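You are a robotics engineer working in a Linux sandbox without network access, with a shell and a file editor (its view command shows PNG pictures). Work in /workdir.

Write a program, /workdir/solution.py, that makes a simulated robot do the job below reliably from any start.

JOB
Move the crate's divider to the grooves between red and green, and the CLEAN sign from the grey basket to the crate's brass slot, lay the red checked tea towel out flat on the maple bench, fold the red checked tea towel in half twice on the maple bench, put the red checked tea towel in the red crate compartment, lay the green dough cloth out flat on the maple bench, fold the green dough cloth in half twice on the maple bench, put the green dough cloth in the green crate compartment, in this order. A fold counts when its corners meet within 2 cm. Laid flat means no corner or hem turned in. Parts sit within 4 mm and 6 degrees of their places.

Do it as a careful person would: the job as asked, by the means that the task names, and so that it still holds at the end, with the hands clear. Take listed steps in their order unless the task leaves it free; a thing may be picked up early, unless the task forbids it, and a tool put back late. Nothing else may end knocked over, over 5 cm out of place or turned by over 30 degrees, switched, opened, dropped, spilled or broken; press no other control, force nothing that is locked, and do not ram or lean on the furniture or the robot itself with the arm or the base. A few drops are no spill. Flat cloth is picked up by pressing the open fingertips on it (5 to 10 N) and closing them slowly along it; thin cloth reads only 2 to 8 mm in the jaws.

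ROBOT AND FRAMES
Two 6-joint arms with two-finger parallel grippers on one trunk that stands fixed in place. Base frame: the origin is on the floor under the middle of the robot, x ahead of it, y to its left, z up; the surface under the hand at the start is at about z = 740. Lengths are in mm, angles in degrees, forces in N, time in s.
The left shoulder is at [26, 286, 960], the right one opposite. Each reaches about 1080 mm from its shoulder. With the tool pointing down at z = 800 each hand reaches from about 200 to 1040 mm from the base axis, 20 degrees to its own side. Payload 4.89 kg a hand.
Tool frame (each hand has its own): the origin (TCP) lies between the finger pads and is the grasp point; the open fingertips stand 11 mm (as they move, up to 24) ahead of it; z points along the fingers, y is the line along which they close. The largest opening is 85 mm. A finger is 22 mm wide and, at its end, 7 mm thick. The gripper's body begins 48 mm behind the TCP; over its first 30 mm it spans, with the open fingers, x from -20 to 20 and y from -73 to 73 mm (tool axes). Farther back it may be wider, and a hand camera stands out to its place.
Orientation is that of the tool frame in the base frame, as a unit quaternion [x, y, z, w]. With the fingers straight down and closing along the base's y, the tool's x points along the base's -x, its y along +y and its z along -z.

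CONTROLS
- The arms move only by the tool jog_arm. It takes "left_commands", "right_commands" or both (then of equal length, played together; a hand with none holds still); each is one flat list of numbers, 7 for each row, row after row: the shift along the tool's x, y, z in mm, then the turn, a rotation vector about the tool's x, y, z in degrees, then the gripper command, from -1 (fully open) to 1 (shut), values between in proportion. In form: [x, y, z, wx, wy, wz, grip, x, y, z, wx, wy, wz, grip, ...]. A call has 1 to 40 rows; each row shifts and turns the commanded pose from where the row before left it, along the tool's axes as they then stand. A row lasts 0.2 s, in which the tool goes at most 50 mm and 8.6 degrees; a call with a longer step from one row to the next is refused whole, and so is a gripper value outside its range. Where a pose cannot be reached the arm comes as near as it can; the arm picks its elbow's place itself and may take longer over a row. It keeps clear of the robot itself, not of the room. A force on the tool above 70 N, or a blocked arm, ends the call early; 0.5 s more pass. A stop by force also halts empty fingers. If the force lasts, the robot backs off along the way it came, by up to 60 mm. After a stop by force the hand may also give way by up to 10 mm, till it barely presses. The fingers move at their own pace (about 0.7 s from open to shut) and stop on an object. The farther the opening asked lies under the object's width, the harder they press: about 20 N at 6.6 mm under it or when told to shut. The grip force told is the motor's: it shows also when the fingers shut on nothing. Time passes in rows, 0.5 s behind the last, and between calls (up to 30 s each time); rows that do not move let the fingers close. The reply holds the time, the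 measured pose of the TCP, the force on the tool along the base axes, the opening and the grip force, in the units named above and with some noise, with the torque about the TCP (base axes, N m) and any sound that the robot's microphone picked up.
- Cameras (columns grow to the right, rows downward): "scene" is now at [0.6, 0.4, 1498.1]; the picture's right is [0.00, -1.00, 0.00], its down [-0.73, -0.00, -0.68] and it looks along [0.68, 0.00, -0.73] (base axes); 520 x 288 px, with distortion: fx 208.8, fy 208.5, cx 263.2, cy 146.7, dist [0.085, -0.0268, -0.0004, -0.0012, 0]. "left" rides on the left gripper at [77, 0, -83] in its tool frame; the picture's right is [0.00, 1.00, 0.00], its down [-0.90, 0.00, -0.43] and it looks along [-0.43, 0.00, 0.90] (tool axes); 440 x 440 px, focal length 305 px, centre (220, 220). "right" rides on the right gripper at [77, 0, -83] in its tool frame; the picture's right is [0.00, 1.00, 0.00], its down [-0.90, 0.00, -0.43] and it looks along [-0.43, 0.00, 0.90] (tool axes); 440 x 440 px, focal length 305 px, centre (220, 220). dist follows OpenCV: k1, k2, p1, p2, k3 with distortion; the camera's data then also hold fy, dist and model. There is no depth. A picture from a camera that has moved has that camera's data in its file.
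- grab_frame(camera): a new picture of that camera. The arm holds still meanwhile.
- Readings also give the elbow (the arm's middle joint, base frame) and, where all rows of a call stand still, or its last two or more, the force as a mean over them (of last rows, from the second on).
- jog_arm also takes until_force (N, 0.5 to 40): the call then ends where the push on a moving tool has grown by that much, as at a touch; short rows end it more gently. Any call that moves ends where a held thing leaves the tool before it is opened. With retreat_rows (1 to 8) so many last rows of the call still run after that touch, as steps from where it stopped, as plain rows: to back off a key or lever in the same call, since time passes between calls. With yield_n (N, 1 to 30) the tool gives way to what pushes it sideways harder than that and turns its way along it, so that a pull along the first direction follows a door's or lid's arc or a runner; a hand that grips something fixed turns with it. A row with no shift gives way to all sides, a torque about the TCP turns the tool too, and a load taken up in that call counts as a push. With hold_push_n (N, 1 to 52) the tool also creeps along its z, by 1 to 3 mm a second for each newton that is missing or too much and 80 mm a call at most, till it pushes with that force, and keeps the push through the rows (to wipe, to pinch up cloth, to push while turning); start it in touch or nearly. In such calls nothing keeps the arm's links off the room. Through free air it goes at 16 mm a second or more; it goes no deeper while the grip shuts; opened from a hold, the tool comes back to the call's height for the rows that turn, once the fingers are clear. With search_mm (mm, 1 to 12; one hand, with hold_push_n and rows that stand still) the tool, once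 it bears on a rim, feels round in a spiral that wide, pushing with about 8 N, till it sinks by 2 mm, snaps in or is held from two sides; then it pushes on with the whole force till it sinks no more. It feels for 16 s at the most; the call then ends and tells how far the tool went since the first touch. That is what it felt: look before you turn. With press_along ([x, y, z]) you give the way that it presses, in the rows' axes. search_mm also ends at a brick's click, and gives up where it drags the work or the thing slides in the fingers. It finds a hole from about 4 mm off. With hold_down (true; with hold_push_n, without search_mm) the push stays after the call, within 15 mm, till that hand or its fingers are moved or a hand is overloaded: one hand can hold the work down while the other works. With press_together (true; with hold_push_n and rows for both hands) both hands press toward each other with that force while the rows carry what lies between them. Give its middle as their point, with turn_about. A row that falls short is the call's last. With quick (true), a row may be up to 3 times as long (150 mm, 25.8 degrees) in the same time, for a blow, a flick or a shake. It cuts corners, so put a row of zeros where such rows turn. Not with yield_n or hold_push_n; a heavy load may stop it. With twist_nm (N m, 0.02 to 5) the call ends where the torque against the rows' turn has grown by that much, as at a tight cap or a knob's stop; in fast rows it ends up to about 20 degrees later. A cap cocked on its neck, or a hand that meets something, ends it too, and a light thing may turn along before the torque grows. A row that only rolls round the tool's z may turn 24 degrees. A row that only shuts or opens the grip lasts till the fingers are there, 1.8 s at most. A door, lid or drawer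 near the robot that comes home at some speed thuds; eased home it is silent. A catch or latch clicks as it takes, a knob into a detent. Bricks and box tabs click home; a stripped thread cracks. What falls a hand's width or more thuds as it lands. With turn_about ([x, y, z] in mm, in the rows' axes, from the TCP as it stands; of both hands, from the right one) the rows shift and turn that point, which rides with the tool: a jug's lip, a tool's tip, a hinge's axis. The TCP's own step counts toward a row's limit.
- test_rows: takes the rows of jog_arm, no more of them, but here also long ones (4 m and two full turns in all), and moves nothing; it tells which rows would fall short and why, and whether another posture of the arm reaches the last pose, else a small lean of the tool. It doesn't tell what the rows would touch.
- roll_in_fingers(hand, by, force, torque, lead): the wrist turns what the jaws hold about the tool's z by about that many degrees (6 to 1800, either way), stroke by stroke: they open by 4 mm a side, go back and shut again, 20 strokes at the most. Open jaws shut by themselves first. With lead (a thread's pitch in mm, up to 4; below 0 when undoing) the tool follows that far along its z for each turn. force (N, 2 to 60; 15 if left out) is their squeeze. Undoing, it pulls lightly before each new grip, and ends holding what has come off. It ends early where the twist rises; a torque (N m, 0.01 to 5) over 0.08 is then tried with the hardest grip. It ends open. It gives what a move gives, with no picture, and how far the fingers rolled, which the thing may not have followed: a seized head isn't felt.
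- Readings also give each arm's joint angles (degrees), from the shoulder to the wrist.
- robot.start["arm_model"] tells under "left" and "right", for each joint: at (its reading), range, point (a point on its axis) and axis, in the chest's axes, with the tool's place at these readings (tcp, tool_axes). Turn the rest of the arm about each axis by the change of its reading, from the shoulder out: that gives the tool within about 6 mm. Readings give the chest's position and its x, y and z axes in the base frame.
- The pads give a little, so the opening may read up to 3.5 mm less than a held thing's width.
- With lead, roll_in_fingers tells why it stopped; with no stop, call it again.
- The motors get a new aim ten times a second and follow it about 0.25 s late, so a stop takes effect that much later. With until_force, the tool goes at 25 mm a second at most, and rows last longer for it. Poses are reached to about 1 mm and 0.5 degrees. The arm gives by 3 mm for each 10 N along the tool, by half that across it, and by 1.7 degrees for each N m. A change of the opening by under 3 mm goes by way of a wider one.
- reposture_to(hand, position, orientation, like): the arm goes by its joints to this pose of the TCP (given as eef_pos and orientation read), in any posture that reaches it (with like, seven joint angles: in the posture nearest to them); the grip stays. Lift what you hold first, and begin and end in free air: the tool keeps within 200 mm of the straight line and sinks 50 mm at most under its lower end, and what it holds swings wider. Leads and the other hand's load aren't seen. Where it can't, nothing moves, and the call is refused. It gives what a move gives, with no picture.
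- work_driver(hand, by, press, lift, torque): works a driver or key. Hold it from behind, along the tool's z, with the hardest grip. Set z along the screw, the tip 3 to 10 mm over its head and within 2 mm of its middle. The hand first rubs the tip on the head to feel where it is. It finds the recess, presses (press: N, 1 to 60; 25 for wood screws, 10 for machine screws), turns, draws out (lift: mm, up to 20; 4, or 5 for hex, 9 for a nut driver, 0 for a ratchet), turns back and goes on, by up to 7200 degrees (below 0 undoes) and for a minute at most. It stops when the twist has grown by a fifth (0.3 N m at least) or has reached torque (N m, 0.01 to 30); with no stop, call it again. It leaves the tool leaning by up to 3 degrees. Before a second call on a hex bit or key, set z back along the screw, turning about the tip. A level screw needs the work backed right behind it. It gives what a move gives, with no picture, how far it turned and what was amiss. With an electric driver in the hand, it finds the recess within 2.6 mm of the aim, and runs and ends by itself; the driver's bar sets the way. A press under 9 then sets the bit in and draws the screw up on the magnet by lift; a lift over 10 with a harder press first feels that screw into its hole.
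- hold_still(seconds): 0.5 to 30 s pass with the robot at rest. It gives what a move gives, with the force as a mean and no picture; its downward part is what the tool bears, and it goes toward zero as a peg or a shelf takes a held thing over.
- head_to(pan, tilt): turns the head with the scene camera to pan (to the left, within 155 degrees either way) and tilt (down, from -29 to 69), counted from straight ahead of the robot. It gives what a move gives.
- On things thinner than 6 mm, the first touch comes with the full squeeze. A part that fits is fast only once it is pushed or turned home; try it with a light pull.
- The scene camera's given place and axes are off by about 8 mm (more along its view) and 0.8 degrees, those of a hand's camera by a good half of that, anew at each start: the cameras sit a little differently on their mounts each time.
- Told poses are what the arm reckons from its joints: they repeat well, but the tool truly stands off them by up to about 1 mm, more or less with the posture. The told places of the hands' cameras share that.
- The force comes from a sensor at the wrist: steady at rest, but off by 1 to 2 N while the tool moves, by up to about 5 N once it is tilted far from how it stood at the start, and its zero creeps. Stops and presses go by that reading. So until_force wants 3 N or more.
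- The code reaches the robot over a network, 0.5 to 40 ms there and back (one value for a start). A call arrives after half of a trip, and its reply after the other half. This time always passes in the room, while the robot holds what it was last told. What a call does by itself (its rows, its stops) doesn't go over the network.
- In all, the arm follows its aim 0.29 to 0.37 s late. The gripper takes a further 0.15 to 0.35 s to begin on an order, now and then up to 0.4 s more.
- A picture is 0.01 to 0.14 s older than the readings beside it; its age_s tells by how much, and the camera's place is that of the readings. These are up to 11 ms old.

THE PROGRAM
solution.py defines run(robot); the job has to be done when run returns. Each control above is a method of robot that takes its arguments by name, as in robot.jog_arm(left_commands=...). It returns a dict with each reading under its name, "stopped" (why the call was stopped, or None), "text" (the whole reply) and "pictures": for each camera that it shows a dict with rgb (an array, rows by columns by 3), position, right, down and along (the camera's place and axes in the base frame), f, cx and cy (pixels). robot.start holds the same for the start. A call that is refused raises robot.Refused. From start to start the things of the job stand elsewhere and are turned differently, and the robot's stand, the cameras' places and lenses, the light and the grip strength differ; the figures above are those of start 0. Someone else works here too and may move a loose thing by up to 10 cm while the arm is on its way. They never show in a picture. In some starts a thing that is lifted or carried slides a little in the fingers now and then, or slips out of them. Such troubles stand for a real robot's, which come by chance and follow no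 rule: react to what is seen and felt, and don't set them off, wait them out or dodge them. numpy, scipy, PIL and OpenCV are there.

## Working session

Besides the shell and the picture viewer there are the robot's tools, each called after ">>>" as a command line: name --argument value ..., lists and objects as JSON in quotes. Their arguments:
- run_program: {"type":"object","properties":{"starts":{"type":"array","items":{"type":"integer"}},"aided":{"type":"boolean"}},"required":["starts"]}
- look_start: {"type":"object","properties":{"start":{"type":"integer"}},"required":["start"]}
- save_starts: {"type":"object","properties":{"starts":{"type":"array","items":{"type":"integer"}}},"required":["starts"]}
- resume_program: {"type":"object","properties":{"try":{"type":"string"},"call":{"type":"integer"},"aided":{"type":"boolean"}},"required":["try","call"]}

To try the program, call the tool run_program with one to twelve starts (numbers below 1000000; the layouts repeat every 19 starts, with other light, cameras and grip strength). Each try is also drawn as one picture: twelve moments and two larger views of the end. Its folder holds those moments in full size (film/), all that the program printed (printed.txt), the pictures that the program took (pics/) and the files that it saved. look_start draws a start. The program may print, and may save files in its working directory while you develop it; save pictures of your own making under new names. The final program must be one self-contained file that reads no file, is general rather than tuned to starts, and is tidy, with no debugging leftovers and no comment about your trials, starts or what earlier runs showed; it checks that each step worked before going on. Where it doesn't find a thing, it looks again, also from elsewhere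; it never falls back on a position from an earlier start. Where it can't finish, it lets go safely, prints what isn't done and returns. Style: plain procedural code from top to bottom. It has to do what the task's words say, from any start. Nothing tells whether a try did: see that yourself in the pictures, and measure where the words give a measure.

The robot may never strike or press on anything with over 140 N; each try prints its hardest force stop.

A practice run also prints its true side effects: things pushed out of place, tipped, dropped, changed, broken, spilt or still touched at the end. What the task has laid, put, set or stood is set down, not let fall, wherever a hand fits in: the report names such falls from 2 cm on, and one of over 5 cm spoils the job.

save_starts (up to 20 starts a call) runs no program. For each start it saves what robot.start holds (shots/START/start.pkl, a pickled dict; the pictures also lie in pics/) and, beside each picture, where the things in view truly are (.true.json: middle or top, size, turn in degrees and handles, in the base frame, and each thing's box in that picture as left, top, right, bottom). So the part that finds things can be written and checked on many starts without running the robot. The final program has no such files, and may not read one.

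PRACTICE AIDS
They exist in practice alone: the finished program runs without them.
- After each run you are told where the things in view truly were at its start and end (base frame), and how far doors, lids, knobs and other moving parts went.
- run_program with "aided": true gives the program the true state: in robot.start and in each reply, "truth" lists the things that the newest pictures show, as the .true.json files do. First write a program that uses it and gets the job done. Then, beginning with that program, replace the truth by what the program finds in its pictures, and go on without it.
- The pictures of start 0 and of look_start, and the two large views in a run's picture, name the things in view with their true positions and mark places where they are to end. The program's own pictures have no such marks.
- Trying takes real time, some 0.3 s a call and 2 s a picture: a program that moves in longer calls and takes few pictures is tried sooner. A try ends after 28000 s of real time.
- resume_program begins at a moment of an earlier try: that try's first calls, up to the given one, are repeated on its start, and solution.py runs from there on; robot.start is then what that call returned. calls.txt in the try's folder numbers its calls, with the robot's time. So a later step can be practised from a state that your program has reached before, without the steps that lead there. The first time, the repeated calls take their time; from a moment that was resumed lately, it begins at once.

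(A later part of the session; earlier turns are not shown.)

View /workdir/v/m.png

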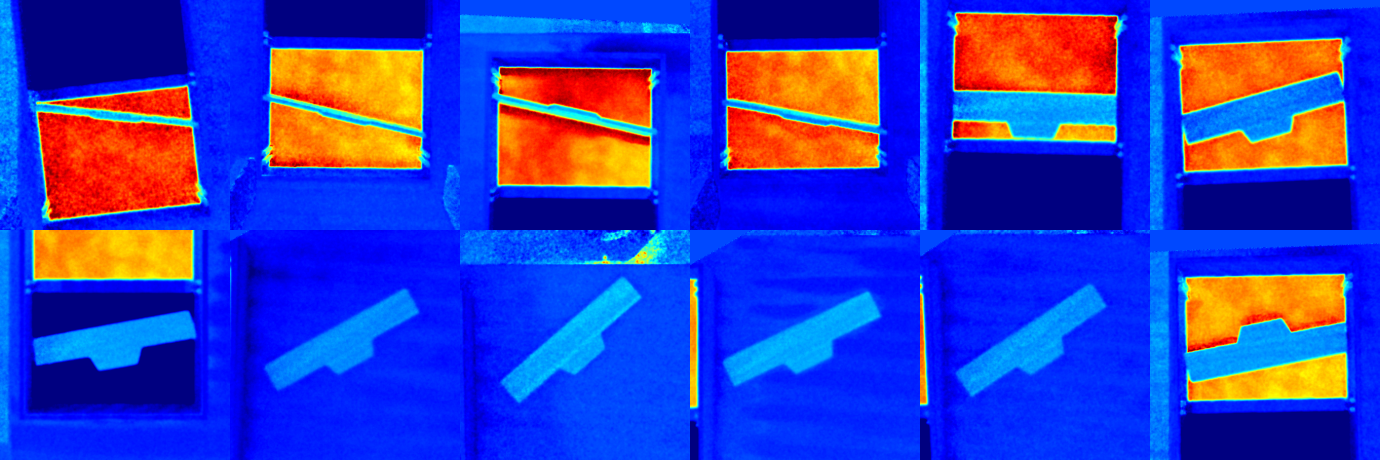

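```bash
cd /workdir && wc -l src/*.py && cat src/a_motion.py src/b_vision.py
```

```text
  239 src/a_motion.py
   76 src/b_vision.py
  232 src/c_find.py
   63 src/d_crate.py
  167 src/d_fallen.py
  181 src/d_plates.py
  124 src/e_see.py
  116 src/f_cloth.py
  124 src/g_flat.py
  168 src/h_fold.py
   49 src/i_main.py
 1539 total
"""Refit the linen crate (divider, CLEAN sign), then lay out, fold and stow two cloths."""
import itertools

import cv2
import numpy as np
from scipy import ndimage, optimize
from scipy.spatial.transform import Rotation

HANDS = ("left", "right")
UP = np.array([0.0, 0.0, 1.0])
OPEN = 85.0
BENCH = 740.0
CLEAR = 880.0
TIPS = 24.0
CAMERA = np.array([77.0, 0.0, -83.0])
state = {}


# ---------------------------------------------------------------- geometry

def unit(v):
    return np.asarray(v, float) / max(np.linalg.norm(v), 1e-9)


def way(angle):
    """Level unit vector for a heading in degrees."""
    return np.array([np.cos(np.radians(angle)), np.sin(np.radians(angle))])


def heading(v):
    return float(np.degrees(np.arctan2(v[1], v[0])))


def wrap(angle):
    return (angle + 180.0) % 360.0 - 180.0


def across(v):
    return np.array([-v[1], v[0]])


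def at(xy, z):
    return np.array([xy[0], xy[1], z], float)


def gap(a, b):
    return float(np.linalg.norm(np.subtract(a, b)))


def world(place, points):
    """Base coordinates of level points given in the axes of a place (x, y, heading)."""
    return place[:2] + np.asarray(points, float) @ np.array([way(place[2]), way(place[2] + 90)])


def local(place, points):
    return (np.asarray(points, float) - place[:2]) @ np.array([way(place[2]), way(place[2] + 90)]).T


def turn(vector):
    """Rotation matrix of a rotation vector in degrees."""
    return cv2.Rodrigues(np.radians(np.asarray(vector, float)))[0]


def turn_between(first, second):
    """Rotation vector in degrees, in the axes of the first orientation, that leads to the second."""
    return Rotation.from_matrix(first.T @ second).as_rotvec(degrees=True)


def leaning(lean, toward):
    """Rotation that leans downward fingers toward a heading."""
    return turn(at(way(toward - 90) * lean, 0))


def tool(yaw=0.0, lean=0.0):
    """Orientation of a hand whose camera faces a heading and whose fingers lean the same way."""
    return leaning(lean, yaw) @ turn(UP * yaw) @ np.diag([-1.0, 1.0, -1.0])


# ---------------------------------------------------------------- the arms' reach

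def measure_arm(model, chest):
    """Link lengths of one arm, from the model that the robot tells."""
    point, axis, tcp = np.array(model["point"]), np.array(model["axis"]), np.array(model["tcp"])

    def link(a, b):
        return np.linalg.norm(np.cross(b - a, axis[1]))

    wrist = point[5] + axis[5] * ((tcp - point[5]) @ axis[5])
    return {"base": point[0] + chest, "upper": link(point[1], point[3]), "fore": link(point[3], point[4]),
            "aside": (wrist - point[0]) @ axis[1], "wrist": link(point[4], wrist), "hand": gap(wrist, tcp)}


def posture(hand, position, orientation):
    """The arm's joints in space for a pose, its wrist roll, and how many mm of reach it has to spare."""
    arm = state["arms"][hand]
    fingers = orientation[:, 2]
    wrist = position - arm["hand"] * fingers
    out = wrist - arm["base"]
    radius = np.hypot(out[0], out[1])
    swing = heading(out) - np.degrees(np.arcsin(np.clip(arm["aside"] / radius, -1, 1)))
    ahead, side = at(way(swing), 0), at(way(swing + 90), 0)
    link = unit(ahead * -fingers[2] + UP * (fingers @ ahead))
    knuckle = wrist - arm["wrist"] * link - arm["aside"] * side
    span = knuckle - arm["base"]
    length = np.linalg.norm(span)
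    rise = np.arctan2(span[2], span @ ahead) + np.arccos(
        np.clip((arm["upper"] ** 2 + length ** 2 - arm["fore"] ** 2) / (2 * arm["upper"] * length), -1, 1))
    elbow = arm["base"] + arm["upper"] * (np.cos(rise) * ahead + np.sin(rise) * UP)
    roll = np.degrees(np.arctan2(-orientation[:, 1] @ link, -orientation[:, 0] @ link))
    spare = min(arm["upper"] + arm["fore"] - 8 - length, length - 180, radius - abs(arm["aside"]) - 90,
                (168 - abs(roll)) * 5, (0.9 - abs(fingers @ side)) * 1000)
    return {"spare": spare, "roll": roll,
            "joints": [elbow, knuckle, wrist - arm["wrist"] * link, wrist, position - 70 * fingers]}


def spare(hand, position, orientation):
    return posture(hand, position, orientation)["spare"]


def bearing(hand, xy):
    """Heading from the arm's base to a place."""
    return heading(np.asarray(xy)[:2] - state["arms"][hand]["base"][:2])


def sweep(hand, start, goal, count):
    """Poses from one pose to another, along which the wrist rolls the way that its range allows."""
    rolls = [posture(hand, *end)["roll"] for end in (start, goal)]
    poses = []
    for part in np.linspace(0, 1, count + 1)[1:]:
        position = start[0] + (goal[0] - start[0]) * part
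        fingers = unit(start[1][:, 2] + (goal[1][:, 2] - start[1][:, 2]) * part)
        facing = leaning(np.degrees(np.arccos(min(-fingers[2], 1))), heading(fingers)) @ tool()
        excess = posture(hand, position, facing)["roll"] - (rolls[0] + (rolls[1] - rolls[0]) * part)
        poses.append((position, facing @ turn(UP * excess)))
    return poses


# ---------------------------------------------------------------- moving

def pose(hand):
    reply = state["reply"]
    return np.array(reply[hand + "_eef_pos"], float), Rotation.from_quat(reply[hand + "_orientation"]).as_matrix()


def opening(hand):
    return state["reply"][hand + "_opening"]


def force(hand):
    return np.array(state["reply"][hand + "_wrist_force"], float)


def grip_value(width):
    return float(np.clip(1 - 2 * width / OPEN, -1, 1))


def play(rows, **options):
    """Send rows for one or both hands, in as many calls as they need. Tells why it stopped, or None."""
    for first in range(0, max(map(len, rows.values())), 40):
        commands = {hand + "_commands": [float(x) for row in some[first:first + 40] for x in row]
                    for hand, some in rows.items()}
        state["reply"] = state["robot"].jog_arm(**commands, **options)
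        if state["reply"]["stopped"]:
            return state["reply"]["stopped"]
        if "out of reach" in state["reply"]["text"]:
            return "out of reach"
    return None


def move(paths, speed=240.0, rest=0, **options):
    """Lead hands together through waypoints (position, orientation, opening); None keeps a value."""
    now = {hand: pose(hand) for hand in paths}
    rows = {hand: [] for hand in paths}
    for index in range(max(map(len, paths.values()))):
        legs, count = {}, 0
        for hand, path in paths.items():
            position, orientation, width = path[index] if index < len(path) else (None, None, None)
            here, facing = now[hand]
            position = here if position is None else position
            orientation = facing if orientation is None else orientation
            spin = turn_between(facing, orientation)
            legs[hand] = (position - here, facing, spin)
            now[hand] = (position, orientation)
            if width is not None and width != state["width"][hand]:
                state["width"][hand], count = width, max(count, 1)
            need = max(gap(position, here) / (0.2 * speed), np.linalg.norm(spin) / 8.4)
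            count = max(count, int(np.ceil(need - 1e-3)))
        for hand, (shift, facing, spin) in legs.items():
            for step in range(count):
                axes = facing @ turn(spin * step / count)
                rows[hand].append([*(axes.T @ shift / count), *(spin / count), grip_value(state["width"][hand])])
    for hand in paths:
        rows[hand] += [[0.0] * 6 + [grip_value(state["width"][hand])]] * rest
    return play(rows, **options)


def set_jaws(widths, steps=1, rest=2, **options):
    """Bring the fingers of hands that stand still to new openings, over a number of rows."""
    rows = {}
    for hand, width in widths.items():
        ramp = list(np.linspace(state["width"][hand], width, steps + 1)[1:]) + [width] * rest
        rows[hand] = [[0.0] * 6 + [grip_value(w)] for w in ramp]
        state["width"][hand] = width
    return play(rows, **options)


def slipped(stop):
    return bool(stop) and "left the tool" in stop


def travel(goals, width=None, height=CLEAR, rest=0):
    """Take hands through free air to poses (position, orientation)."""
    for _ in range(3):
        ends, count = {}, 1
        for hand, (position, orientation) in goals.items():
            here, facing = pose(hand)
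            ends[hand] = (at(here, max(here[2], height)), facing), (at(position, max(position[2], height)), orientation)
            turns = [facing] + [facing for _, facing in sweep(hand, *ends[hand], 6)]
            spin = 6 * max(np.linalg.norm(turn_between(a, b)) for a, b in zip(turns, turns[1:]))
            count = max(count, int(np.ceil(max(spin / 8.1, gap(ends[hand][0][0], ends[hand][1][0]) / 47))))
        paths = {hand: [(*ends[hand][0], None)] + [(*step, width) for step in sweep(hand, *ends[hand], count) + [goal]]
                 for hand, goal in goals.items()}
        if not slipped(move(paths, rest=rest)):
            return


def parked(hand):
    return at((430, 400 if hand == "left" else -400), 1130), tool()


def wake(robot):
    """Note what the robot tells of itself at the start."""
    start = robot.start
    state.clear()
    state.update(robot=robot, reply=start, width={hand: OPEN for hand in HANDS}, filled=[],
                 mounts={camera: np.zeros(6) for camera in (*HANDS, "scene")})
    state["arms"] = {hand: measure_arm(start["arm_model"][hand], np.array(start["chest position"]))
                     for hand in HANDS}



# ---------------------------------------------------------------- cameras

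def lens(picture):
    matrix = np.array([[picture["f"], 0, picture["cx"]], [0, picture.get("fy", picture["f"]), picture["cy"]], [0, 0, 1]])
    return matrix, np.array(picture.get("dist", np.zeros(5)), float)


def axes_of(picture):
    return np.array([picture["right"], picture["down"], picture["along"]], float).T


def project(picture, points):
    """Pixels at which points of the base frame show; far outside the picture for those behind it."""
    seen = (np.asarray(points, float) - picture["position"]) @ axes_of(picture)
    matrix, (k1, k2, p1, p2, k3) = lens(picture)
    depth = np.maximum(seen[..., 2], 1e-3)
    x, y = seen[..., 0] / depth, seen[..., 1] / depth
    r = np.minimum(x * x + y * y, 2.6)
    swell = 1 + r * (k1 + r * (k2 + r * k3))
    x, y = x * swell + 2 * p1 * x * y + p2 * (r + 2 * x * x), y * swell + p1 * (r + 2 * y * y) + 2 * p2 * x * y
    pixels = np.stack([x * matrix[0, 0] + matrix[0, 2], y * matrix[1, 1] + matrix[1, 2]], axis=-1) - 0.5
    return np.where(seen[..., 2:] > 1, np.clip(pixels, -1e4, 1e4), -1e4)


def rays(picture, pixels):
    flat = cv2.undistortPoints(np.reshape(np.asarray(pixels, float) + 0.5, (-1, 1, 2)), *lens(picture))[:, 0]
    return np.column_stack([flat, np.ones(len(flat))]) @ axes_of(picture).T


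def on_level(picture, pixels, z):
    """Places (x, y) at height z that show at these pixels."""
    out = rays(picture, pixels)
    return np.array(picture["position"][:2]) + out[:, :2] * (z - picture["position"][2]) / np.minimum(out[:, 2:], -1e-3)


def sample(picture, points, image=None):
    """Values of the picture, or of an image made from it, at a table of points; zero outside."""
    pixels = project(picture, points).astype(np.float32)
    return cv2.remap(picture["rgb"] if image is None else image, pixels[..., 0], pixels[..., 1], cv2.INTER_LINEAR)


def grid(middle, reach, z, step):
    """Square table of level points; its rows run along x and its columns along y."""
    offsets = np.arange(-reach, reach + step / 2, step)
    x, y = np.meshgrid(middle[0] + offsets, middle[1] + offsets, indexing="ij")
    return np.stack([x, y, np.full_like(x, z)], axis=-1)


def remounted(picture, error):
    """The picture with its camera shifted and turned in its own axes."""
    axes = axes_of(picture)
    right, down, along = (axes @ turn(error[3:])).T
    return {**picture, "position": picture["position"] + axes @ error[:3], "right": right, "down": down, "along": along}


def photo(camera):
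    return remounted(state["robot"].grab_frame(camera=camera)["pictures"][camera], state["mounts"][camera])


def viewpoint(hand, target, distance, swing=0.0):
    """Pose from which a hand's camera sees a point clear of the fingers, as steeply as the arm allows."""
    outward = bearing(hand, target)
    yaw = outward + swing
    for tilt in range(0, 61, 5):
        orientation = leaning(tilt, outward) @ tool(yaw, -17)
        position = target - orientation @ (CAMERA + distance * unit([-0.29, 0, 0.96]))
        if spare(hand, position, orientation) > 12:
            break
    return position, orientation


def look(hand, target, distance, swing=0.0):
    travel({hand: viewpoint(hand, target, distance, swing)}, OPEN, rest=2)
    return photo(hand)
```

```bash
cd /workdir && cat src/c_find.py src/d_crate.py
```

```text
# ---------------------------------------------------------------- finding the bench, the crate and the basket
# A place is (x, y, heading). The crate's lies between the middle grooves and points to the green end;
# the basket's lies in its middle and points to the sign's pocket.

FLOOR, CRATE_RIM, BASKET_RIM = 746.0, 790.0, 795.0
RED, GREEN = -1, 1
CRATE_ENDS = {RED: 200.0, GREEN: 176.0}
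CRATE_SIDE = 122.0
CRATE_WALL = 7.0
BASKET_HALF = np.array([192.3, 117.5])
STRIP, END_GROOVES = 10.0, -174.0
SLOT, POCKET = 188.5, 199.2
DIVIDER_HALF, DIVIDER_TOP, SIGN_TOP = 120.5, 812.0, 816.0
GREENNESS, REDNESS, WARMTH = np.array([-1, 1, 0]), np.array([1, -2, 1]), np.array([1, 0, -1])


def hue(rgb, kind):
    """How strongly each pixel has a kind of colour, whatever its brightness."""
    return (rgb @ kind.astype(np.float32)) / (rgb.sum(axis=-1, dtype=np.float32) + 30)


def is_green(rgb):
    return (hue(rgb, GREENNESS) > 0.035) & (rgb[..., 1] > 1.08 * rgb[..., 2])


def is_red(rgb):
    return (hue(rgb, REDNESS) > 0.16) & (rgb[..., 2] > 0.4 * rgb[..., 1])


def is_wood(rgb):
    plain = (hue(rgb, GREENNESS) < -0.02) & (hue(rgb, REDNESS) < 0.06) & (rgb[..., 0] > 50)
    return plain & (hue(rgb, WARMTH) > 0.55 * np.median(hue(rgb, WARMTH)[plain] if plain.any() else 1))


def within(points, half):
    return (np.abs(points) < half).all(axis=-1)


def search(picture, middle, reach, z, angles, layers, stencils):
    """Place at which stencils best match layers of the picture seen from above, and the share that matches."""
    table = grid(middle, reach + 270, z, 6)
    seen = [layer.astype(np.float32) for layer in layers(sample(picture, table))]
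    best = (-np.inf, None)
    for angle in angles:
        shapes = [shape.astype(np.float32) for shape in
                  stencils(local(np.array([0, 0, angle]), grid((0, 0), 270, z, 6)[..., :2]))]
        score = sum(cv2.matchTemplate(layer, shape, cv2.TM_CCORR) for layer, shape in zip(seen, shapes))
        row, column = np.unravel_index(score.argmax(), score.shape)
        share = score.max() / sum(shape.clip(0).sum() for shape in shapes)
        if share > best[0]:
            best = (share, at(table[row + 45, column + 45], angle))
    return best[1], best[0]


def crate_stencils(points):
    inside = np.array([CRATE_ENDS[GREEN], CRATE_SIDE])
    return [2.0 * (within(points, inside) & (side * points[..., 0] > 0)) - within(points, inside + 35)
            for side in (GREEN, RED)]


def basket_stencils(points):
    return [1.0 * within(points, BASKET_HALF + 22) - 2.0 * within(points, BASKET_HALF) + 0.9 * within(points, BASKET_HALF - 25)]


def crate_edges(eye):
    """Rows (u, v, z, outward u, outward v, colour) on the outlines of the painted floors, as seen from a place."""
    width = CRATE_SIDE
    rows = []
    for side, length in CRATE_ENDS.items():
        for v in np.arange(-108, 109, 6):
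            if state["divider"] is None or side * state["divider"] < 50:
                rows.append((side * length, v, FLOOR if side * eye[0] < length else CRATE_RIM, side, 0, side))
            if state["divider"] == END_GROOVES or side * eye[0] > 25:
                rows.append((side * STRIP, v, FLOOR, -side, 0, side))
        for u, wall in itertools.product(np.arange(24, 150, 5), (1, -1)):
            rows.append((side * u, wall * width, FLOOR if wall * eye[1] < width else CRATE_RIM, 0, wall, side))
    return np.array([row for row in rows if row[5] == GREEN or not state["filled"]], float)


def basket_edges(eye):
    """Rows like those of the crate, on the outline of the basket's rim against the bench."""
    length, width = BASKET_HALF
    rows = []
    for side in (1, -1):
        if side * eye[1] < width + 20:
            rows += [(u, side * width, BASKET_RIM, 0, side, 0) for u in np.arange(-160, 161, 8)]
        if side * eye[0] < length + 20:
            rows += [(side * length, v, BASKET_RIM, side, 0, 0) for v in np.arange(-88, 89, 4) if side < 0 or abs(v) > 44]
    return np.array(rows, float)


def trace(picture, place, edges, span):
    """Those edges that show within a span of where a place puts them, and their pixels."""
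    steps = np.linspace(-span - 4, span + 4, 81)
    lines = world(place, edges[:, None, :2] + edges[:, None, 3:5] * steps[:, None])
    lines = np.dstack([lines, np.repeat(edges[:, 2:3], len(steps), axis=1)])
    rgb = sample(picture, lines, picture["rgb"].astype(np.float32))
    colour = edges[:, 5:]
    light = rgb.sum(axis=-1).mean(axis=1, keepdims=True) + 30
    value = np.select([colour > 0, colour < 0], [rgb @ GREENNESS / light, rgb @ REDNESS / light], -hue(rgb, WARMTH))
    pitch = steps[1] - steps[0]
    fall = -ndimage.gaussian_filter1d(value, 1.5 / pitch, order=1, mode="nearest") / pitch
    peak = fall[:, 1:-1].argmax(axis=1) + 1
    before, top, after = (fall[np.arange(len(edges)), peak + k] for k in (-1, 0, 1))
    offset = steps[peak] + pitch * np.clip((after - before) / (4 * top - 2 * before - 2 * after + 1e-9), -1, 1)
    good = (top > 0.012) & (np.abs(offset) < span) & (rgb.max(axis=-1).min(axis=1) > 5)
    found = np.column_stack([world(place, edges[:, :2] + edges[:, 3:5] * offset[:, None]), edges[:, 2]])
    return edges[good], project(picture, found[good])


def fit(pictures, place, outline, remount=False):
    """Refine a place, and on request the mounting of the camera, so that an outline matches the pictures."""
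    def misses(values, traces):
        error = values[3:] if remount else np.zeros(6)
        parts = [error / [15, 15, 15, 1.5, 1.5, 1.5] * span / 3, (values[:3] - place) / 200]
        for picture, (edges, pixels) in zip(pictures, traces):
            if len(edges):
                points = local(values[:3], on_level(remounted(picture, error), pixels, edges[:, 2:3]))
                parts.append(((points - edges[:, :2]) * edges[:, 3:5]).sum(axis=1))
        return np.concatenate(parts)

    values = np.concatenate([place, np.zeros(6 * remount)])
    for span in (24, 14, 6, 3):
        seen = [remounted(picture, values[3:]) if remount else picture for picture in pictures]
        models = [outline(local(values[:3], picture["position"][:2])) for picture in seen]
        traces = [trace(picture, values[:3], edges, span) for picture, edges in zip(seen, models)]
        values = optimize.least_squares(misses, values, args=(traces,), loss="cauchy", f_scale=span / 5).x
    shown = sum(within(project(picture, np.column_stack([world(values[:3], edges[:, :2]), edges[:, 2]])) - 220, 215).sum()
                for picture, edges in zip(seen, models))
    share = (np.abs(misses(values, traces)[9:]) < 2.5).sum() / max(shown, 80)
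    return values[:3], values[3:], share


def crate_in(picture, middle, reach):
    """Rough place of the crate in a picture, or None."""
    place, share = search(picture, middle, reach, FLOOR + 8, range(0, 360, 5),
                          lambda rgb: (is_green(rgb), is_red(rgb)), crate_stencils)
    return place if share > 0.3 else None


def basket_in(picture, middle, reach):
    """Rough place of the basket in a picture, or None."""
    place, share = search(picture, middle, reach, BASKET_RIM - 10, range(90, 270, 4),
                          lambda rgb: (is_wood(rgb),), basket_stencils)
    return place if share > 0.15 else None


def bench_in(picture, crate):
    """x of the bench's near edge and y of its right edge, or None."""
    table = grid((750, -100), 900, BENCH, 5)
    rgb = sample(picture, table)
    usual = np.median(rgb[130:170, 170:230], axis=(0, 1))
    wood = is_wood(rgb) & (rgb[..., 0] > 0.62 * usual[0]) & (hue(rgb, WARMTH) > 0.75 * hue(usual, WARMTH))
    wood |= within(local(crate, table[..., :2]), (215, 140))
    stencil = np.full((56, 136), -2.0, np.float32)
    stencil[16:, 16:] = 1
    score = cv2.matchTemplate(wood.astype(np.float32), stencil, cv2.TM_CCORR)[:140, :150]
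    row, column = np.unravel_index(score.argmax(), score.shape)
    return table[row + 16, column + 16, :2] if score.max() > 0.25 * (stencil > 0).sum() else None


def near_edge_in(picture, middle):
    """x of the bench's near edge round about a place, or None."""
    table = grid(middle, 45, BENCH, 0.5)
    light = ndimage.gaussian_filter1d(np.median(sample(picture, table)[..., 0], axis=1), 3, order=1)
    return table[light.argmax(), 0, 0] if light.max() > 3 else None


def shows_red_end(picture, crate):
    """Whether the red floor shows behind the end grooves, so that the divider cannot stand in them."""
    band = [[at(world(crate, (END_GROOVES - u, v)), FLOOR) for v in range(-90, 91, 10)] for u in (8, 14)]
    return is_red(sample(picture, np.array(band))).mean() > 0.4


THINGS = {"crate": ("right", crate_in, crate_edges), "basket": ("left", basket_in, basket_edges)}


def overview():
    """Rough places of the bench's corner, the crate and the basket, from the head's camera."""
    for pan, aside in ((None, 400), (0, 330), (-20, 450), (20, 450)):
        travel({hand: (at((600, side * aside), 1200), tool()) for hand, side in zip(HANDS, (1, -1))}, OPEN, rest=1)
        if pan is not None:
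            state["robot"].head_to(pan=pan, tilt=48)
        picture = photo("scene")
        found = {"crate": crate_in(picture, (750, -100), 500), "basket": basket_in(picture, (650, 330), 330)}
        found["bench"] = None if found["crate"] is None else bench_in(picture, found["crate"])
        if all(place is not None for place in found.values()):
            return found
    raise RuntimeError("the " + " and the ".join(name for name in found if found[name] is None) + " cannot be seen")


def survey():
    """Find the bench, the crate and the basket, and learn from them how the hands' cameras sit."""
    for extra in (0, 60, 120):
        rough = overview()
        state["divider"] = END_GROOVES
        pictures = {name: [] for name in THINGS}
        for yaw, distance, aside in ((-70, 510, 0), (0, 340, 100), (0, 340, -100), (70, 450, 0)):
            travel({hand: viewpoint(hand, at(rough[name][:2] + (aside, 0), 765), distance + extra, yaw)
                    for name, (hand, _, _) in THINGS.items()}, rest=2)
            for name, (hand, _, _) in THINGS.items():
                state["mounts"][hand] = np.zeros(6)
                pictures[name].append(photo(hand))
        shares = []
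        for name, (hand, finder, outline) in THINGS.items():
            place = finder(pictures[name][0], rough[name], 130)
            state[name], state["mounts"][hand], share = fit(
                pictures[name], rough[name] if place is None else place, outline, remount=True)
            shares.append(share)
        if min(shares) > 0.8:
            state["bench"] = rough["bench"] + (state["crate"] - rough["crate"])[:2]
            state["homes"] = {name: state[name] for name in THINGS}
            return
    raise RuntimeError("the crate and the basket cannot be measured")


def find(name):
    """Look for the crate or the basket from above and note its place. Gives the picture."""
    hand, finder, outline = THINGS[name]
    middle = state[name]
    for yaw, distance in ((0, 440), (50, 520), (-50, 500), (0, 480)):
        picture = look(hand, at(middle, 765), distance, yaw)
        place = finder(picture, middle, 150)
        if place is not None:
            place, _, share = fit([picture], place, outline)
            if share > 0.4 and gap(place[:2], middle[:2]) < 60:
                state[name] = place
                return picture
        middle = overview()[name] if place is None else place
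    raise RuntimeError(f"the {name} cannot be found")


# ---------------------------------------------------------------- making room

def lower(hand, z, push=6.0):
    """Lower a hand to a height, or until it touches something. Gives the height that it reached."""
    move({hand: [(at(pose(hand)[0], z), None, None)]}, speed=25, until_force=push)
    return pose(hand)[0][2]


def rise(hand, z=CLEAR, width=None):
    move({hand: [(at(pose(hand)[0], z), None, width)]}, speed=140)


def take(hand, position, orientation, width, clearance):
    """Come down over a thin upright plate and shut on it. Tells whether it is held."""
    travel({hand: (position + UP * clearance, orientation)}, width, rest=2)
    if lower(hand, position[2]) < position[2] + 3:
        set_jaws({hand: 0}, rest=0)
        if 1 < opening(hand) < 11:
            return True
        set_jaws({hand: width}, rest=0)
    rise(hand)
    return False


def plan_room():
    """Choose places for the crate and the basket between which a cloth can be spread."""
    near, right = state["bench"]
    x, y = max(near + 230, 560), 380.0
    while spare("right", at((x + 45, y - 90), BASKET_RIM + TIPS), tool(90)) < 5 and y > 0:
        y -= 10
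    aside = max(right + 135, min(-440, y - 750))
    y = max(y, aside + 735)
    state["aside"] = {"crate": np.array([max(near + 255, 580), aside, 180 * round(state["crate"][2] / 180)]),
                      "basket": np.array([x, y, 180])}
    state["work"] = state["cloth"] = np.array([max(near + 200, 590), (aside + y) / 2 + 6])


def slide(name, goal):
    """Slide the crate or the basket over the bench to a place, holding it by a long wall."""
    hand = THINGS[name][0]
    side, rim, spots = {"crate": (CRATE_SIDE + CRATE_WALL / 2, CRATE_RIM, (-130, -85, -38, 38, 85, 130)),
                        "basket": (BASKET_HALF[1] - 2, BASKET_RIM, (0, 60, 120))}[name]
    for attempt in range(6):
        change = at(goal[:2] - state[name][:2], wrap(goal[2] - state[name][2]))
        if np.linalg.norm(change[:2]) < 15 + 5 * attempt and abs(change[2]) < 6 + 3 * attempt:
            return
        change[2] += np.clip(change[2], -5, 5) * min(attempt, 1)
        count = int(max(np.linalg.norm(change[:2]) / 22, abs(change[2]) / 6)) + 1
        places = [state[name] + change * part for part in np.linspace(0, 1, count + 1)]
        plans = []
        for u, v, flip in itertools.product(spots, (side, -side), (0, 180)):
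            path = [(at(world(place, (u, v)), rim + 6), tool(place[2] + flip), None) for place in places]
            ease = min(spare(hand, position + UP * 80, orientation) for position, orientation, _ in path)
            plans.append((min(ease, 30) * 10 - abs(u) - abs(wrap(places[0][2] + flip)) / 4 - abs(path[0][0][1]) / 9, path))
        path = max(plans, key=lambda plan: plan[0])[1]
        if take(hand, *path[0][:2], 26, 24):
            move({hand: path[1:]}, speed=130)
            set_jaws({hand: 26}, rest=0)
            state[name] = np.array(goal, float)
        find(name)
    raise RuntimeError(f"the {name} cannot be moved")
```

```bash
cd /workdir && cat src/d_fallen.py src/d_plates.py
```

```text
# ---------------------------------------------------------------- recovering a plate that has slipped
# The place of a standing plate points the way it faces, that of a lying one to its top.

def paleness(picture, table):
    rgb = sample(picture, table)
    return np.uint8(np.clip(2.0 * rgb[..., 2] - 0.8 * rgb.max(axis=-1), 0, 255))


def lettering(picture, table):
    red = sample(picture, table)[..., 0]
    return 1 - (red + 20.0) / (cv2.morphologyEx(red, cv2.MORPH_CLOSE, np.ones((21, 21))) + 20.0)


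def brownness(picture, table):
    rgb = sample(picture, table)
    light = rgb[..., 1]
    in_crate = within(local(state["crate"], table[..., :2]) + (12, 0), (184, CRATE_SIDE - 5)) & ~is_red(rgb) & ~is_green(rgb)
    on_bench = ~behind(picture, table, "crate") & ~behind(picture, table, "basket") & (table[..., 0] > state["bench"][0] + 10)
    return (255 - light) * (in_crate | on_bench & (light < 0.7 * np.percentile(light, 80)))


SIGN = {"half": np.array([35.0, 30.0]), "body": 70, "fill": 1.0, "edges": 60,
        "shade": paleness, "mark": lettering, "marked": (15, 0)}
DIVIDER = {"half": np.array([33.0, 118.0]), "body": 45, "fill": 0.78, "edges": 68,
           "shade": brownness, "mark": brownness, "marked": (-23, 75)}
FINE = 0.75


def patches(image, table, least, most):
    """Middle, heading across, sides and area of each bright patch of an image, at any level, with an area in a range."""
    for level in range(20, 240, 4):
        for cells in cv2.findContours(np.uint8(image > level), cv2.RETR_LIST, cv2.CHAIN_APPROX_SIMPLE)[0]:
            if least < cv2.contourArea(cells) * FINE ** 2 < most and 30 < cells.min() and cells.max() < len(image) - 30:
                outline = table[cells[:, 0, 1], cells[:, 0, 0], :2].astype(np.float32)
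                middle, sides, angle = cv2.minAreaRect(outline)
                if np.median(image[cv2.fillPoly(np.zeros_like(image), [cells], 1) > 0]) > level + 8:
                    yield at(middle, angle + 90 * (sides[0] > sides[1])), np.sort(sides), area(outline)


def lying_in(picture, plate, middle):
    """Place at which a plate lies flat, or None. The lettering, or the divider's wide foot, tells the way round."""
    def marking(place):
        band = world(place, np.add(plate["marked"], list(itertools.product(range(-4, 5), range(-19, 20)))))
        return mark[tuple(np.int32((band - table[0, 0, :2]) / FINE).T)].mean()

    table, size = grid(middle, 270, FLOOR, FINE), np.sort(2 * plate["half"])
    shade, mark = plate["shade"](picture, table), plate["mark"](picture, table)
    face = cv2.morphologyEx(cv2.medianBlur(shade, 5), cv2.MORPH_OPEN, np.ones((5, 5)))
    options = [(0.3, None)]
    for place, sides, extent in patches(face, table, *size.prod() * plate["fill"] * np.array([0.66, 1.3])):
        blank, marked = sorted((place + (0, 0, spin + 90 * (plate is SIGN)) for spin in (0, 180)), key=marking)
        if marking(marked) > 0.01 + 1.3 * marking(blank):
            options.append((abs(extent / sides.prod() - plate["fill"]) + np.abs(sides / size - 1).sum() / 3, marked))
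    return min(options, key=lambda option: option[0])[1]


def standing_in(picture, plate, middle):
    """Place at which a plate stands outside the middle grooves, showing there at each of its heights, or None."""
    tables = [grid(middle, 270, BENCH + part * plate["body"], FINE) for part in (0.96, 0.6, 0.35)]
    shades = [cv2.medianBlur(plate["shade"](picture, table), 3) for table in tables]
    options, length = [(0.4, None)], 2 * plate["half"][1]
    for place, sides, extent in patches(np.min(shades, axis=0), tables[0], 2 * length, 20 * length):
        top = shades[0][tuple(np.int32((place[:2] - tables[0][0, 0, :2]) / FINE))]
        if (top > 1.2 * np.percentile(shades[0], 80) and (place[:2] > state["bench"]).all()
                and not within(local(state["crate"], place[:2]), (STRIP, CRATE_SIDE))):
            options.append((1 - extent / sides.prod() + 2 * abs(sides[1] / length - 1), place))
    return min(options, key=lambda option: option[0])[1]


def find_plate(plate, middles):
    """Look round about some places for a plate, and again from close by. Gives its place and whether it stands."""
    for middle in middles:
        picture = look("right", at(middle, BENCH), 430)
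        for finder in (lying_in, standing_in):
            rough = finder(picture, plate, middle)
            if rough is not None:
                place = finder(look("right", at(world(rough, (30, 0)), BENCH), 250 + plate["half"][1], 20), plate, rough)
                if place is not None and gap(place[:2], rough[:2]) < 20:
                    return place, finder is standing_in
    return None, False


def ground_at(point):
    """Height of what a thing may rest on at a point."""
    if within(local(state["basket"], point[:2]), BASKET_HALF):
        return FLOOR + 25
    return FLOOR if within(local(state["crate"], point[:2]) + (12, 0), (188, CRATE_SIDE)) else BENCH


def room_at(point):
    """Distance of a point from the nearest wall of the basket or of a compartment."""
    crate = np.abs(np.abs(local(state["crate"], point)) - (92, 0)) - (92, CRATE_SIDE)
    return min(abs(crate.max()), abs((np.abs(local(state["basket"], point)) - BASKET_HALF).max()))


def free_spot():
    """A place on the bare bench beside the crate, pointing away from the right arm."""
    spot = np.array([max(state["bench"][0] + 120, 520), state["crate"][1] + 275])
    return at(spot, bearing("right", spot))


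def upright(xy, z, yaws):
    """Of some headings for the right hand's camera, that with which the arm stands best at a place."""
    return max(yaws, key=lambda yaw: spare("right", at(xy, z), tool(yaw)) - abs(wrap(yaw)) / 100)


def draw_clear(place):
    """Slide a lying plate away from the walls under the fingertips."""
    path = [place[:2]]
    for _ in range(6):
        path.append(max((path[-1] + 10 * way(angle) for angle in range(0, 360, 15)), key=room_at))
    settle_on({"right": (path[0], tool(upright(place, FLOOR, heading(path[3] - path[0]) + np.array([0, 180]))))}, 0, CRATE_RIM)
    press("right", 5)
    move({"right": [(at(point, pose("right")[0][2]), None, None) for point in path]}, speed=30, hold_push_n=5)


def take_by_edges(point, facing, width):
    """Shut the fingers on two edges of a lying plate that are so far apart. Tells whether it is held."""
    settle_on({"right": (point, facing)}, width + 16, ground_at(point) + 5)
    press("right", 7)
    gather(["right"], width - 14, 7, 3)
    return abs(opening("right") - width) < 8


def shift_plate(plate, place, goal):
    """Carry a lying plate to a place on the bench."""
    spin, width = np.clip(wrap(goal[2] - place[2]), -150, 150), 2 * plate["half"].min()
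    yaw = max(place[2] + 90 * (plate is DIVIDER) + np.array([0, 180]), key=lambda yaw: min(
        spare("right", at(place, FLOOR), tool(yaw)), spare("right", at(goal, FLOOR), tool(yaw + spin))))
    if take_by_edges(place[:2], tool(yaw), width):
        rise("right", BASKET_RIM + 45)
        travel({"right": (at(goal, BENCH + 40), tool(yaw + spin))}, height=BASKET_RIM + 45)
        lower("right", BENCH + tips_ahead(width), 4)
    set_jaws({"right": width + 16}, rest=0)


def raise_plate(plate, place):
    """Take a lying plate near its top and turn it up onto its bottom edge. Tells whether it was held until it stood."""
    half, width = plate["half"][0], plate["edges"]
    if take_by_edges(world(place, (half - 11, 0)), tool(place[2], -50), width):
        (position, facing), quarter = pose("right"), leaning(90, place[2])
        position = at(place, BENCH) + quarter @ (position - at(world(place, (-half, 0)), BENCH + 2.5))
        travel({"right": (position + UP * 6, quarter @ facing)}, height=BENCH + 115, rest=1)
        move({"right": [(position - UP * 6, None, None)]}, speed=5, until_force=4)
    held = abs(opening("right") - width) < 8
    set_jaws({"right": width + 16}, 4, 0)
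    return held


def recover(plate, middles):
    """Look for a plate and stand it on the bench if it lies flat. Gives the place where it stands, or None."""
    goal, likely = free_spot(), []
    for _ in range(7):
        place, stands = find_plate(plate, likely + middles)
        if place is None or stands:
            return place
        likely = [place, goal]
        if room_at(place[:2]) < 65 and (plate is SIGN or abs(local(state["crate"], place[:2])[0]) > 90):
            draw_clear(place)
        elif gap(place[:2], goal[:2]) > 40 or abs(wrap(place[2] - goal[2])) > 35:
            shift_plate(plate, place, goal)
            likely.reverse()
        elif raise_plate(plate, place):
            return place
    return None


# ---------------------------------------------------------------- moving the divider

def hover(u, flip, z):
    """Hold the right hand over the crate and find the crate from there."""
    for _ in range(3):
        crate = state["crate"]
        travel({"right": (at(world(crate, (u, 0)), z), tool(crate[2] + flip))}, rest=3)
        place, _, share = fit([photo("right")], crate, crate_edges)
        if share > 0.25:
            state["crate"] = place
            return
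        travel({"right": viewpoint("right", at(crate, 765), 520)}, rest=2)
        picture = photo("right")
        place = crate_in(picture, crate, 150)
        if place is not None:
            state["crate"] = fit([picture], place, crate_edges)[0]
    raise RuntimeError("the crate cannot be found")


def is_seated(top):
    """Let go of an upright plate and press on it lightly. Tells whether its top is where it should be."""
    set_jaws({"right": 22}, rest=0)
    rise("right", top + TIPS + 40)
    set_jaws({"right": 0}, rest=0)
    z = lower("right", top + TIPS - 6, 5) - TIPS
    rise("right")
    return abs(z - top) < 3


def ease_divider_in(flip, grip):
    """Work the held divider into the grooves, first one lower corner and then the other. Tells whether it went down."""
    crate = state["crate"]

    def held(u, v, z, tilt, yaw):
        twist = turn(UP * yaw) @ turn(at(way(crate[2]) * -tilt, 0))
        corner = at(world(crate, (u, DIVIDER_HALF + v)), CRATE_RIM + z)
        return corner + twist @ at(way(crate[2] - 90) * DIVIDER_HALF, grip - FLOOR), twist @ tool(crate[2] + flip), None

    sway = [1, -1] * 3 + [0]
    first = [held(5 * side, -2.5, z, 4.5, 0) for side, z in zip(sway, np.linspace(-2, -10, 7))]
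    shove = [held(u, v, -11, 4.5, 0) for u, v in ((2, 1), (-2, 4), (0, 6.5), (0, 5.5))]
    second = [held(0, 5.5, -11, tilt, yaw * side)
              for side, tilt, yaw in zip(sway, np.linspace(2.2, -0.8, 7), np.linspace(1.3, 3, 7))] + [held(0, 5.5, -15, 0, 0)]
    move({"right": [held(0, -2.5, 12, 4.5, 0)]}, speed=100)
    stopped = move({"right": first + shove + second}, speed=20, until_force=10)
    return not stopped and lower("right", grip - 3, 12) < grip + 8


def regrip_divider(flip, grip):
    """Stand the held divider aslant in the crate, turn it loosely until the walls centre it, and take it anew."""
    yaw = state["crate"][2] + flip
    travel({"right": (at(world(state["crate"], (-90, 0)), grip + 35), tool(yaw + 25))}, height=grip + 90)
    if opening("right") > 2:
        lower("right", grip - 6, 10)
        set_jaws({"right": 9.5}, rest=0)
        lower("right", grip)
        move({"right": [(None, tool(yaw + slant), None) for slant in (20, 15, 10, 5, 0, -5, 2, 0)]})
        set_jaws({"right": 0}, rest=0)


def grooves(u):
    return at(world(state["crate"], (u, 0)), state["crate"][2])


def move_divider():
    slide("crate", state["aside"]["crate"])
    grip = DIVIDER_TOP - 12
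    for _ in range(6):
        in_end_grooves = not shows_red_end(find("crate"), state["crate"])
        state["divider"] = END_GROOVES if in_end_grooves else None
        place = grooves(END_GROOVES) if in_end_grooves else recover(DIVIDER, [grooves(-60), grooves(60), free_spot()])
        place = grooves(0) if place is None else place
        flip = upright(state["crate"], grip, state["crate"][2] + np.array([90, -90])) - state["crate"][2]
        yaw = min(place[2] + np.array([90, -90]), key=lambda yaw: abs(wrap(yaw - state["crate"][2] - flip)))
        if take("right", at(place, grip + ground_at(place) - FLOOR), tool(yaw), 22, 42):
            move({"right": [(at(pose("right")[0], grip + 55), None, None)]}, speed=60)
            state["divider"] = None
            for attempt in range(4):
                if attempt or not in_end_grooves:
                    regrip_divider(flip, grip)
                hover(0, flip, grip + 125)
                if opening("right") < 2 or ease_divider_in(flip, grip):
                    break
            if is_seated(DIVIDER_TOP):
                state["divider"] = 0
                return
    raise RuntimeError("the divider does not go into the grooves")


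# ---------------------------------------------------------------- moving the sign

SIGN_GRIP = SIGN_TOP + 6


def sign_top_in(picture, place, top):
    """Middle of the sign's top edge near a place, or None."""
    table = np.array([[at(world(place, (u, v)), top) for v in np.arange(-45, 45.1, 0.25)] for u in np.arange(-8, 8.1, 0.25)])
    pale = sample(picture, table).min(axis=-1).astype(np.float32)
    stencil = np.pad(np.ones((17, 241), np.float32), ((10, 10), (24, 24)))
    score = cv2.matchTemplate(pale, stencil, cv2.TM_CCOEFF_NORMED)
    row, column = np.unravel_index(score.argmax(), score.shape)
    return table[row + 18, column + 144, :2] if score.max() > 0.5 else None


def take_sign(place, ground):
    """Look at the standing sign from above and take it. Tells whether it is held."""
    facing, grip = tool(place[2] - 90), SIGN_GRIP + ground - FLOOR
    travel({"left": (at((640, 450), 1280), tool()), "right": (at(world(place, (0, -25)), grip + 85), facing)}, OPEN, rest=2)
    spot = sign_top_in(photo("right"), place, SIGN_TOP + ground - FLOOR)
    return spot is not None and take("right", at(spot, grip), facing, 24, 25)


def retake_sign():
    """Take the sign from wherever it has got to. Tells whether it is held."""
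    place = recover(SIGN, [free_spot(), grooves(SLOT - 40), pocket() + (30, -70, 0), free_spot() + (250, 0, 0),
                           grooves(-100), state["basket"]])
    if place is not None:
        place[2] = upright(place, SIGN_GRIP, place[2] + np.array([90, -90])) + 90
        if take_sign(place, ground_at(place)):
            return True
    find("crate")
    find("basket")
    travel({"left": parked("left")})
    return take_sign(pocket(), FLOOR) or take_sign(grooves(SLOT), FLOOR)


def pocket():
    return at(world(state["basket"], (POCKET, 0)), state["basket"][2])


def carry_sign():
    """Lift the sign and carry it to the slot, keeping over the bare bench. Tells whether it got there."""
    move({"right": [(pose("right")[0] + UP * 55, None, None)]}, speed=60)
    basket, crate = state["basket"], state["crate"]
    route = [(world(basket, (POCKET + 5, 190)), basket[2]), (world(crate, (SLOT + 10, 0)) + (0, 200), crate[2])]
    for point, yaw in route[int(pose("right")[0][1] < basket[1] - 100):]:
        travel({"right": (at(point, CLEAR), tool(yaw - 90))})
        if opening("right") < 1:
            return False
    hover(SLOT, -90, SIGN_GRIP + 120)
    return True


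def feel_sign_in():
    """Set the held sign down into the brass slot, trying places round about where it meets the rim."""
    crate = state["crate"]
    offsets = sorted(itertools.product((0, 1.4, -1.4, 2.8), (0, 2, -2, 4, -4)), key=lambda o: np.hypot(1.8 * o[0], o[1]))
    for offset in offsets[:13]:
        move({"right": [(at(pose("right")[0], SIGN_GRIP + 56), None, None),
                        (at(world(crate, np.add((SLOT, 0), offset)), SIGN_GRIP + 56), tool(crate[2] - 90), None)]}, 100, rest=1)
        if opening("right") < 1:
            break
        if lower("right", SIGN_GRIP - 2, 7) < SIGN_GRIP + 22:
            return True
    return False


def stand_sign():
    """Stand the held sign squarely on the bench, so that it can be taken anew."""
    place = free_spot()
    travel({"right": (at(place, SIGN_GRIP + 20), tool(place[2] - 90))}, height=SIGN_GRIP + 80)
    lower("right", SIGN_GRIP - 10, 8)
    for width in (7.5, 24):
        set_jaws({"right": width}, rest=0)


def move_sign():
    goal = state["aside"]["basket"].copy()
    goal[0] = max(goal[0], state["bench"][0] + 270)
    while spare("right", at(world(goal, (POCKET, -40)), SIGN_GRIP + 110), tool(90)) < 10 and goal[1] > 0:
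        goal[1] -= 20
    slide("basket", goal)
    for attempt in range(6):
        if (retake_sign() if attempt else take_sign(pocket(), FLOOR)) and carry_sign():
            if not feel_sign_in() and opening("right") > 1:
                stand_sign()
            elif is_seated(SIGN_TOP):
                return
    raise RuntimeError("the sign does not go into the slot")
```

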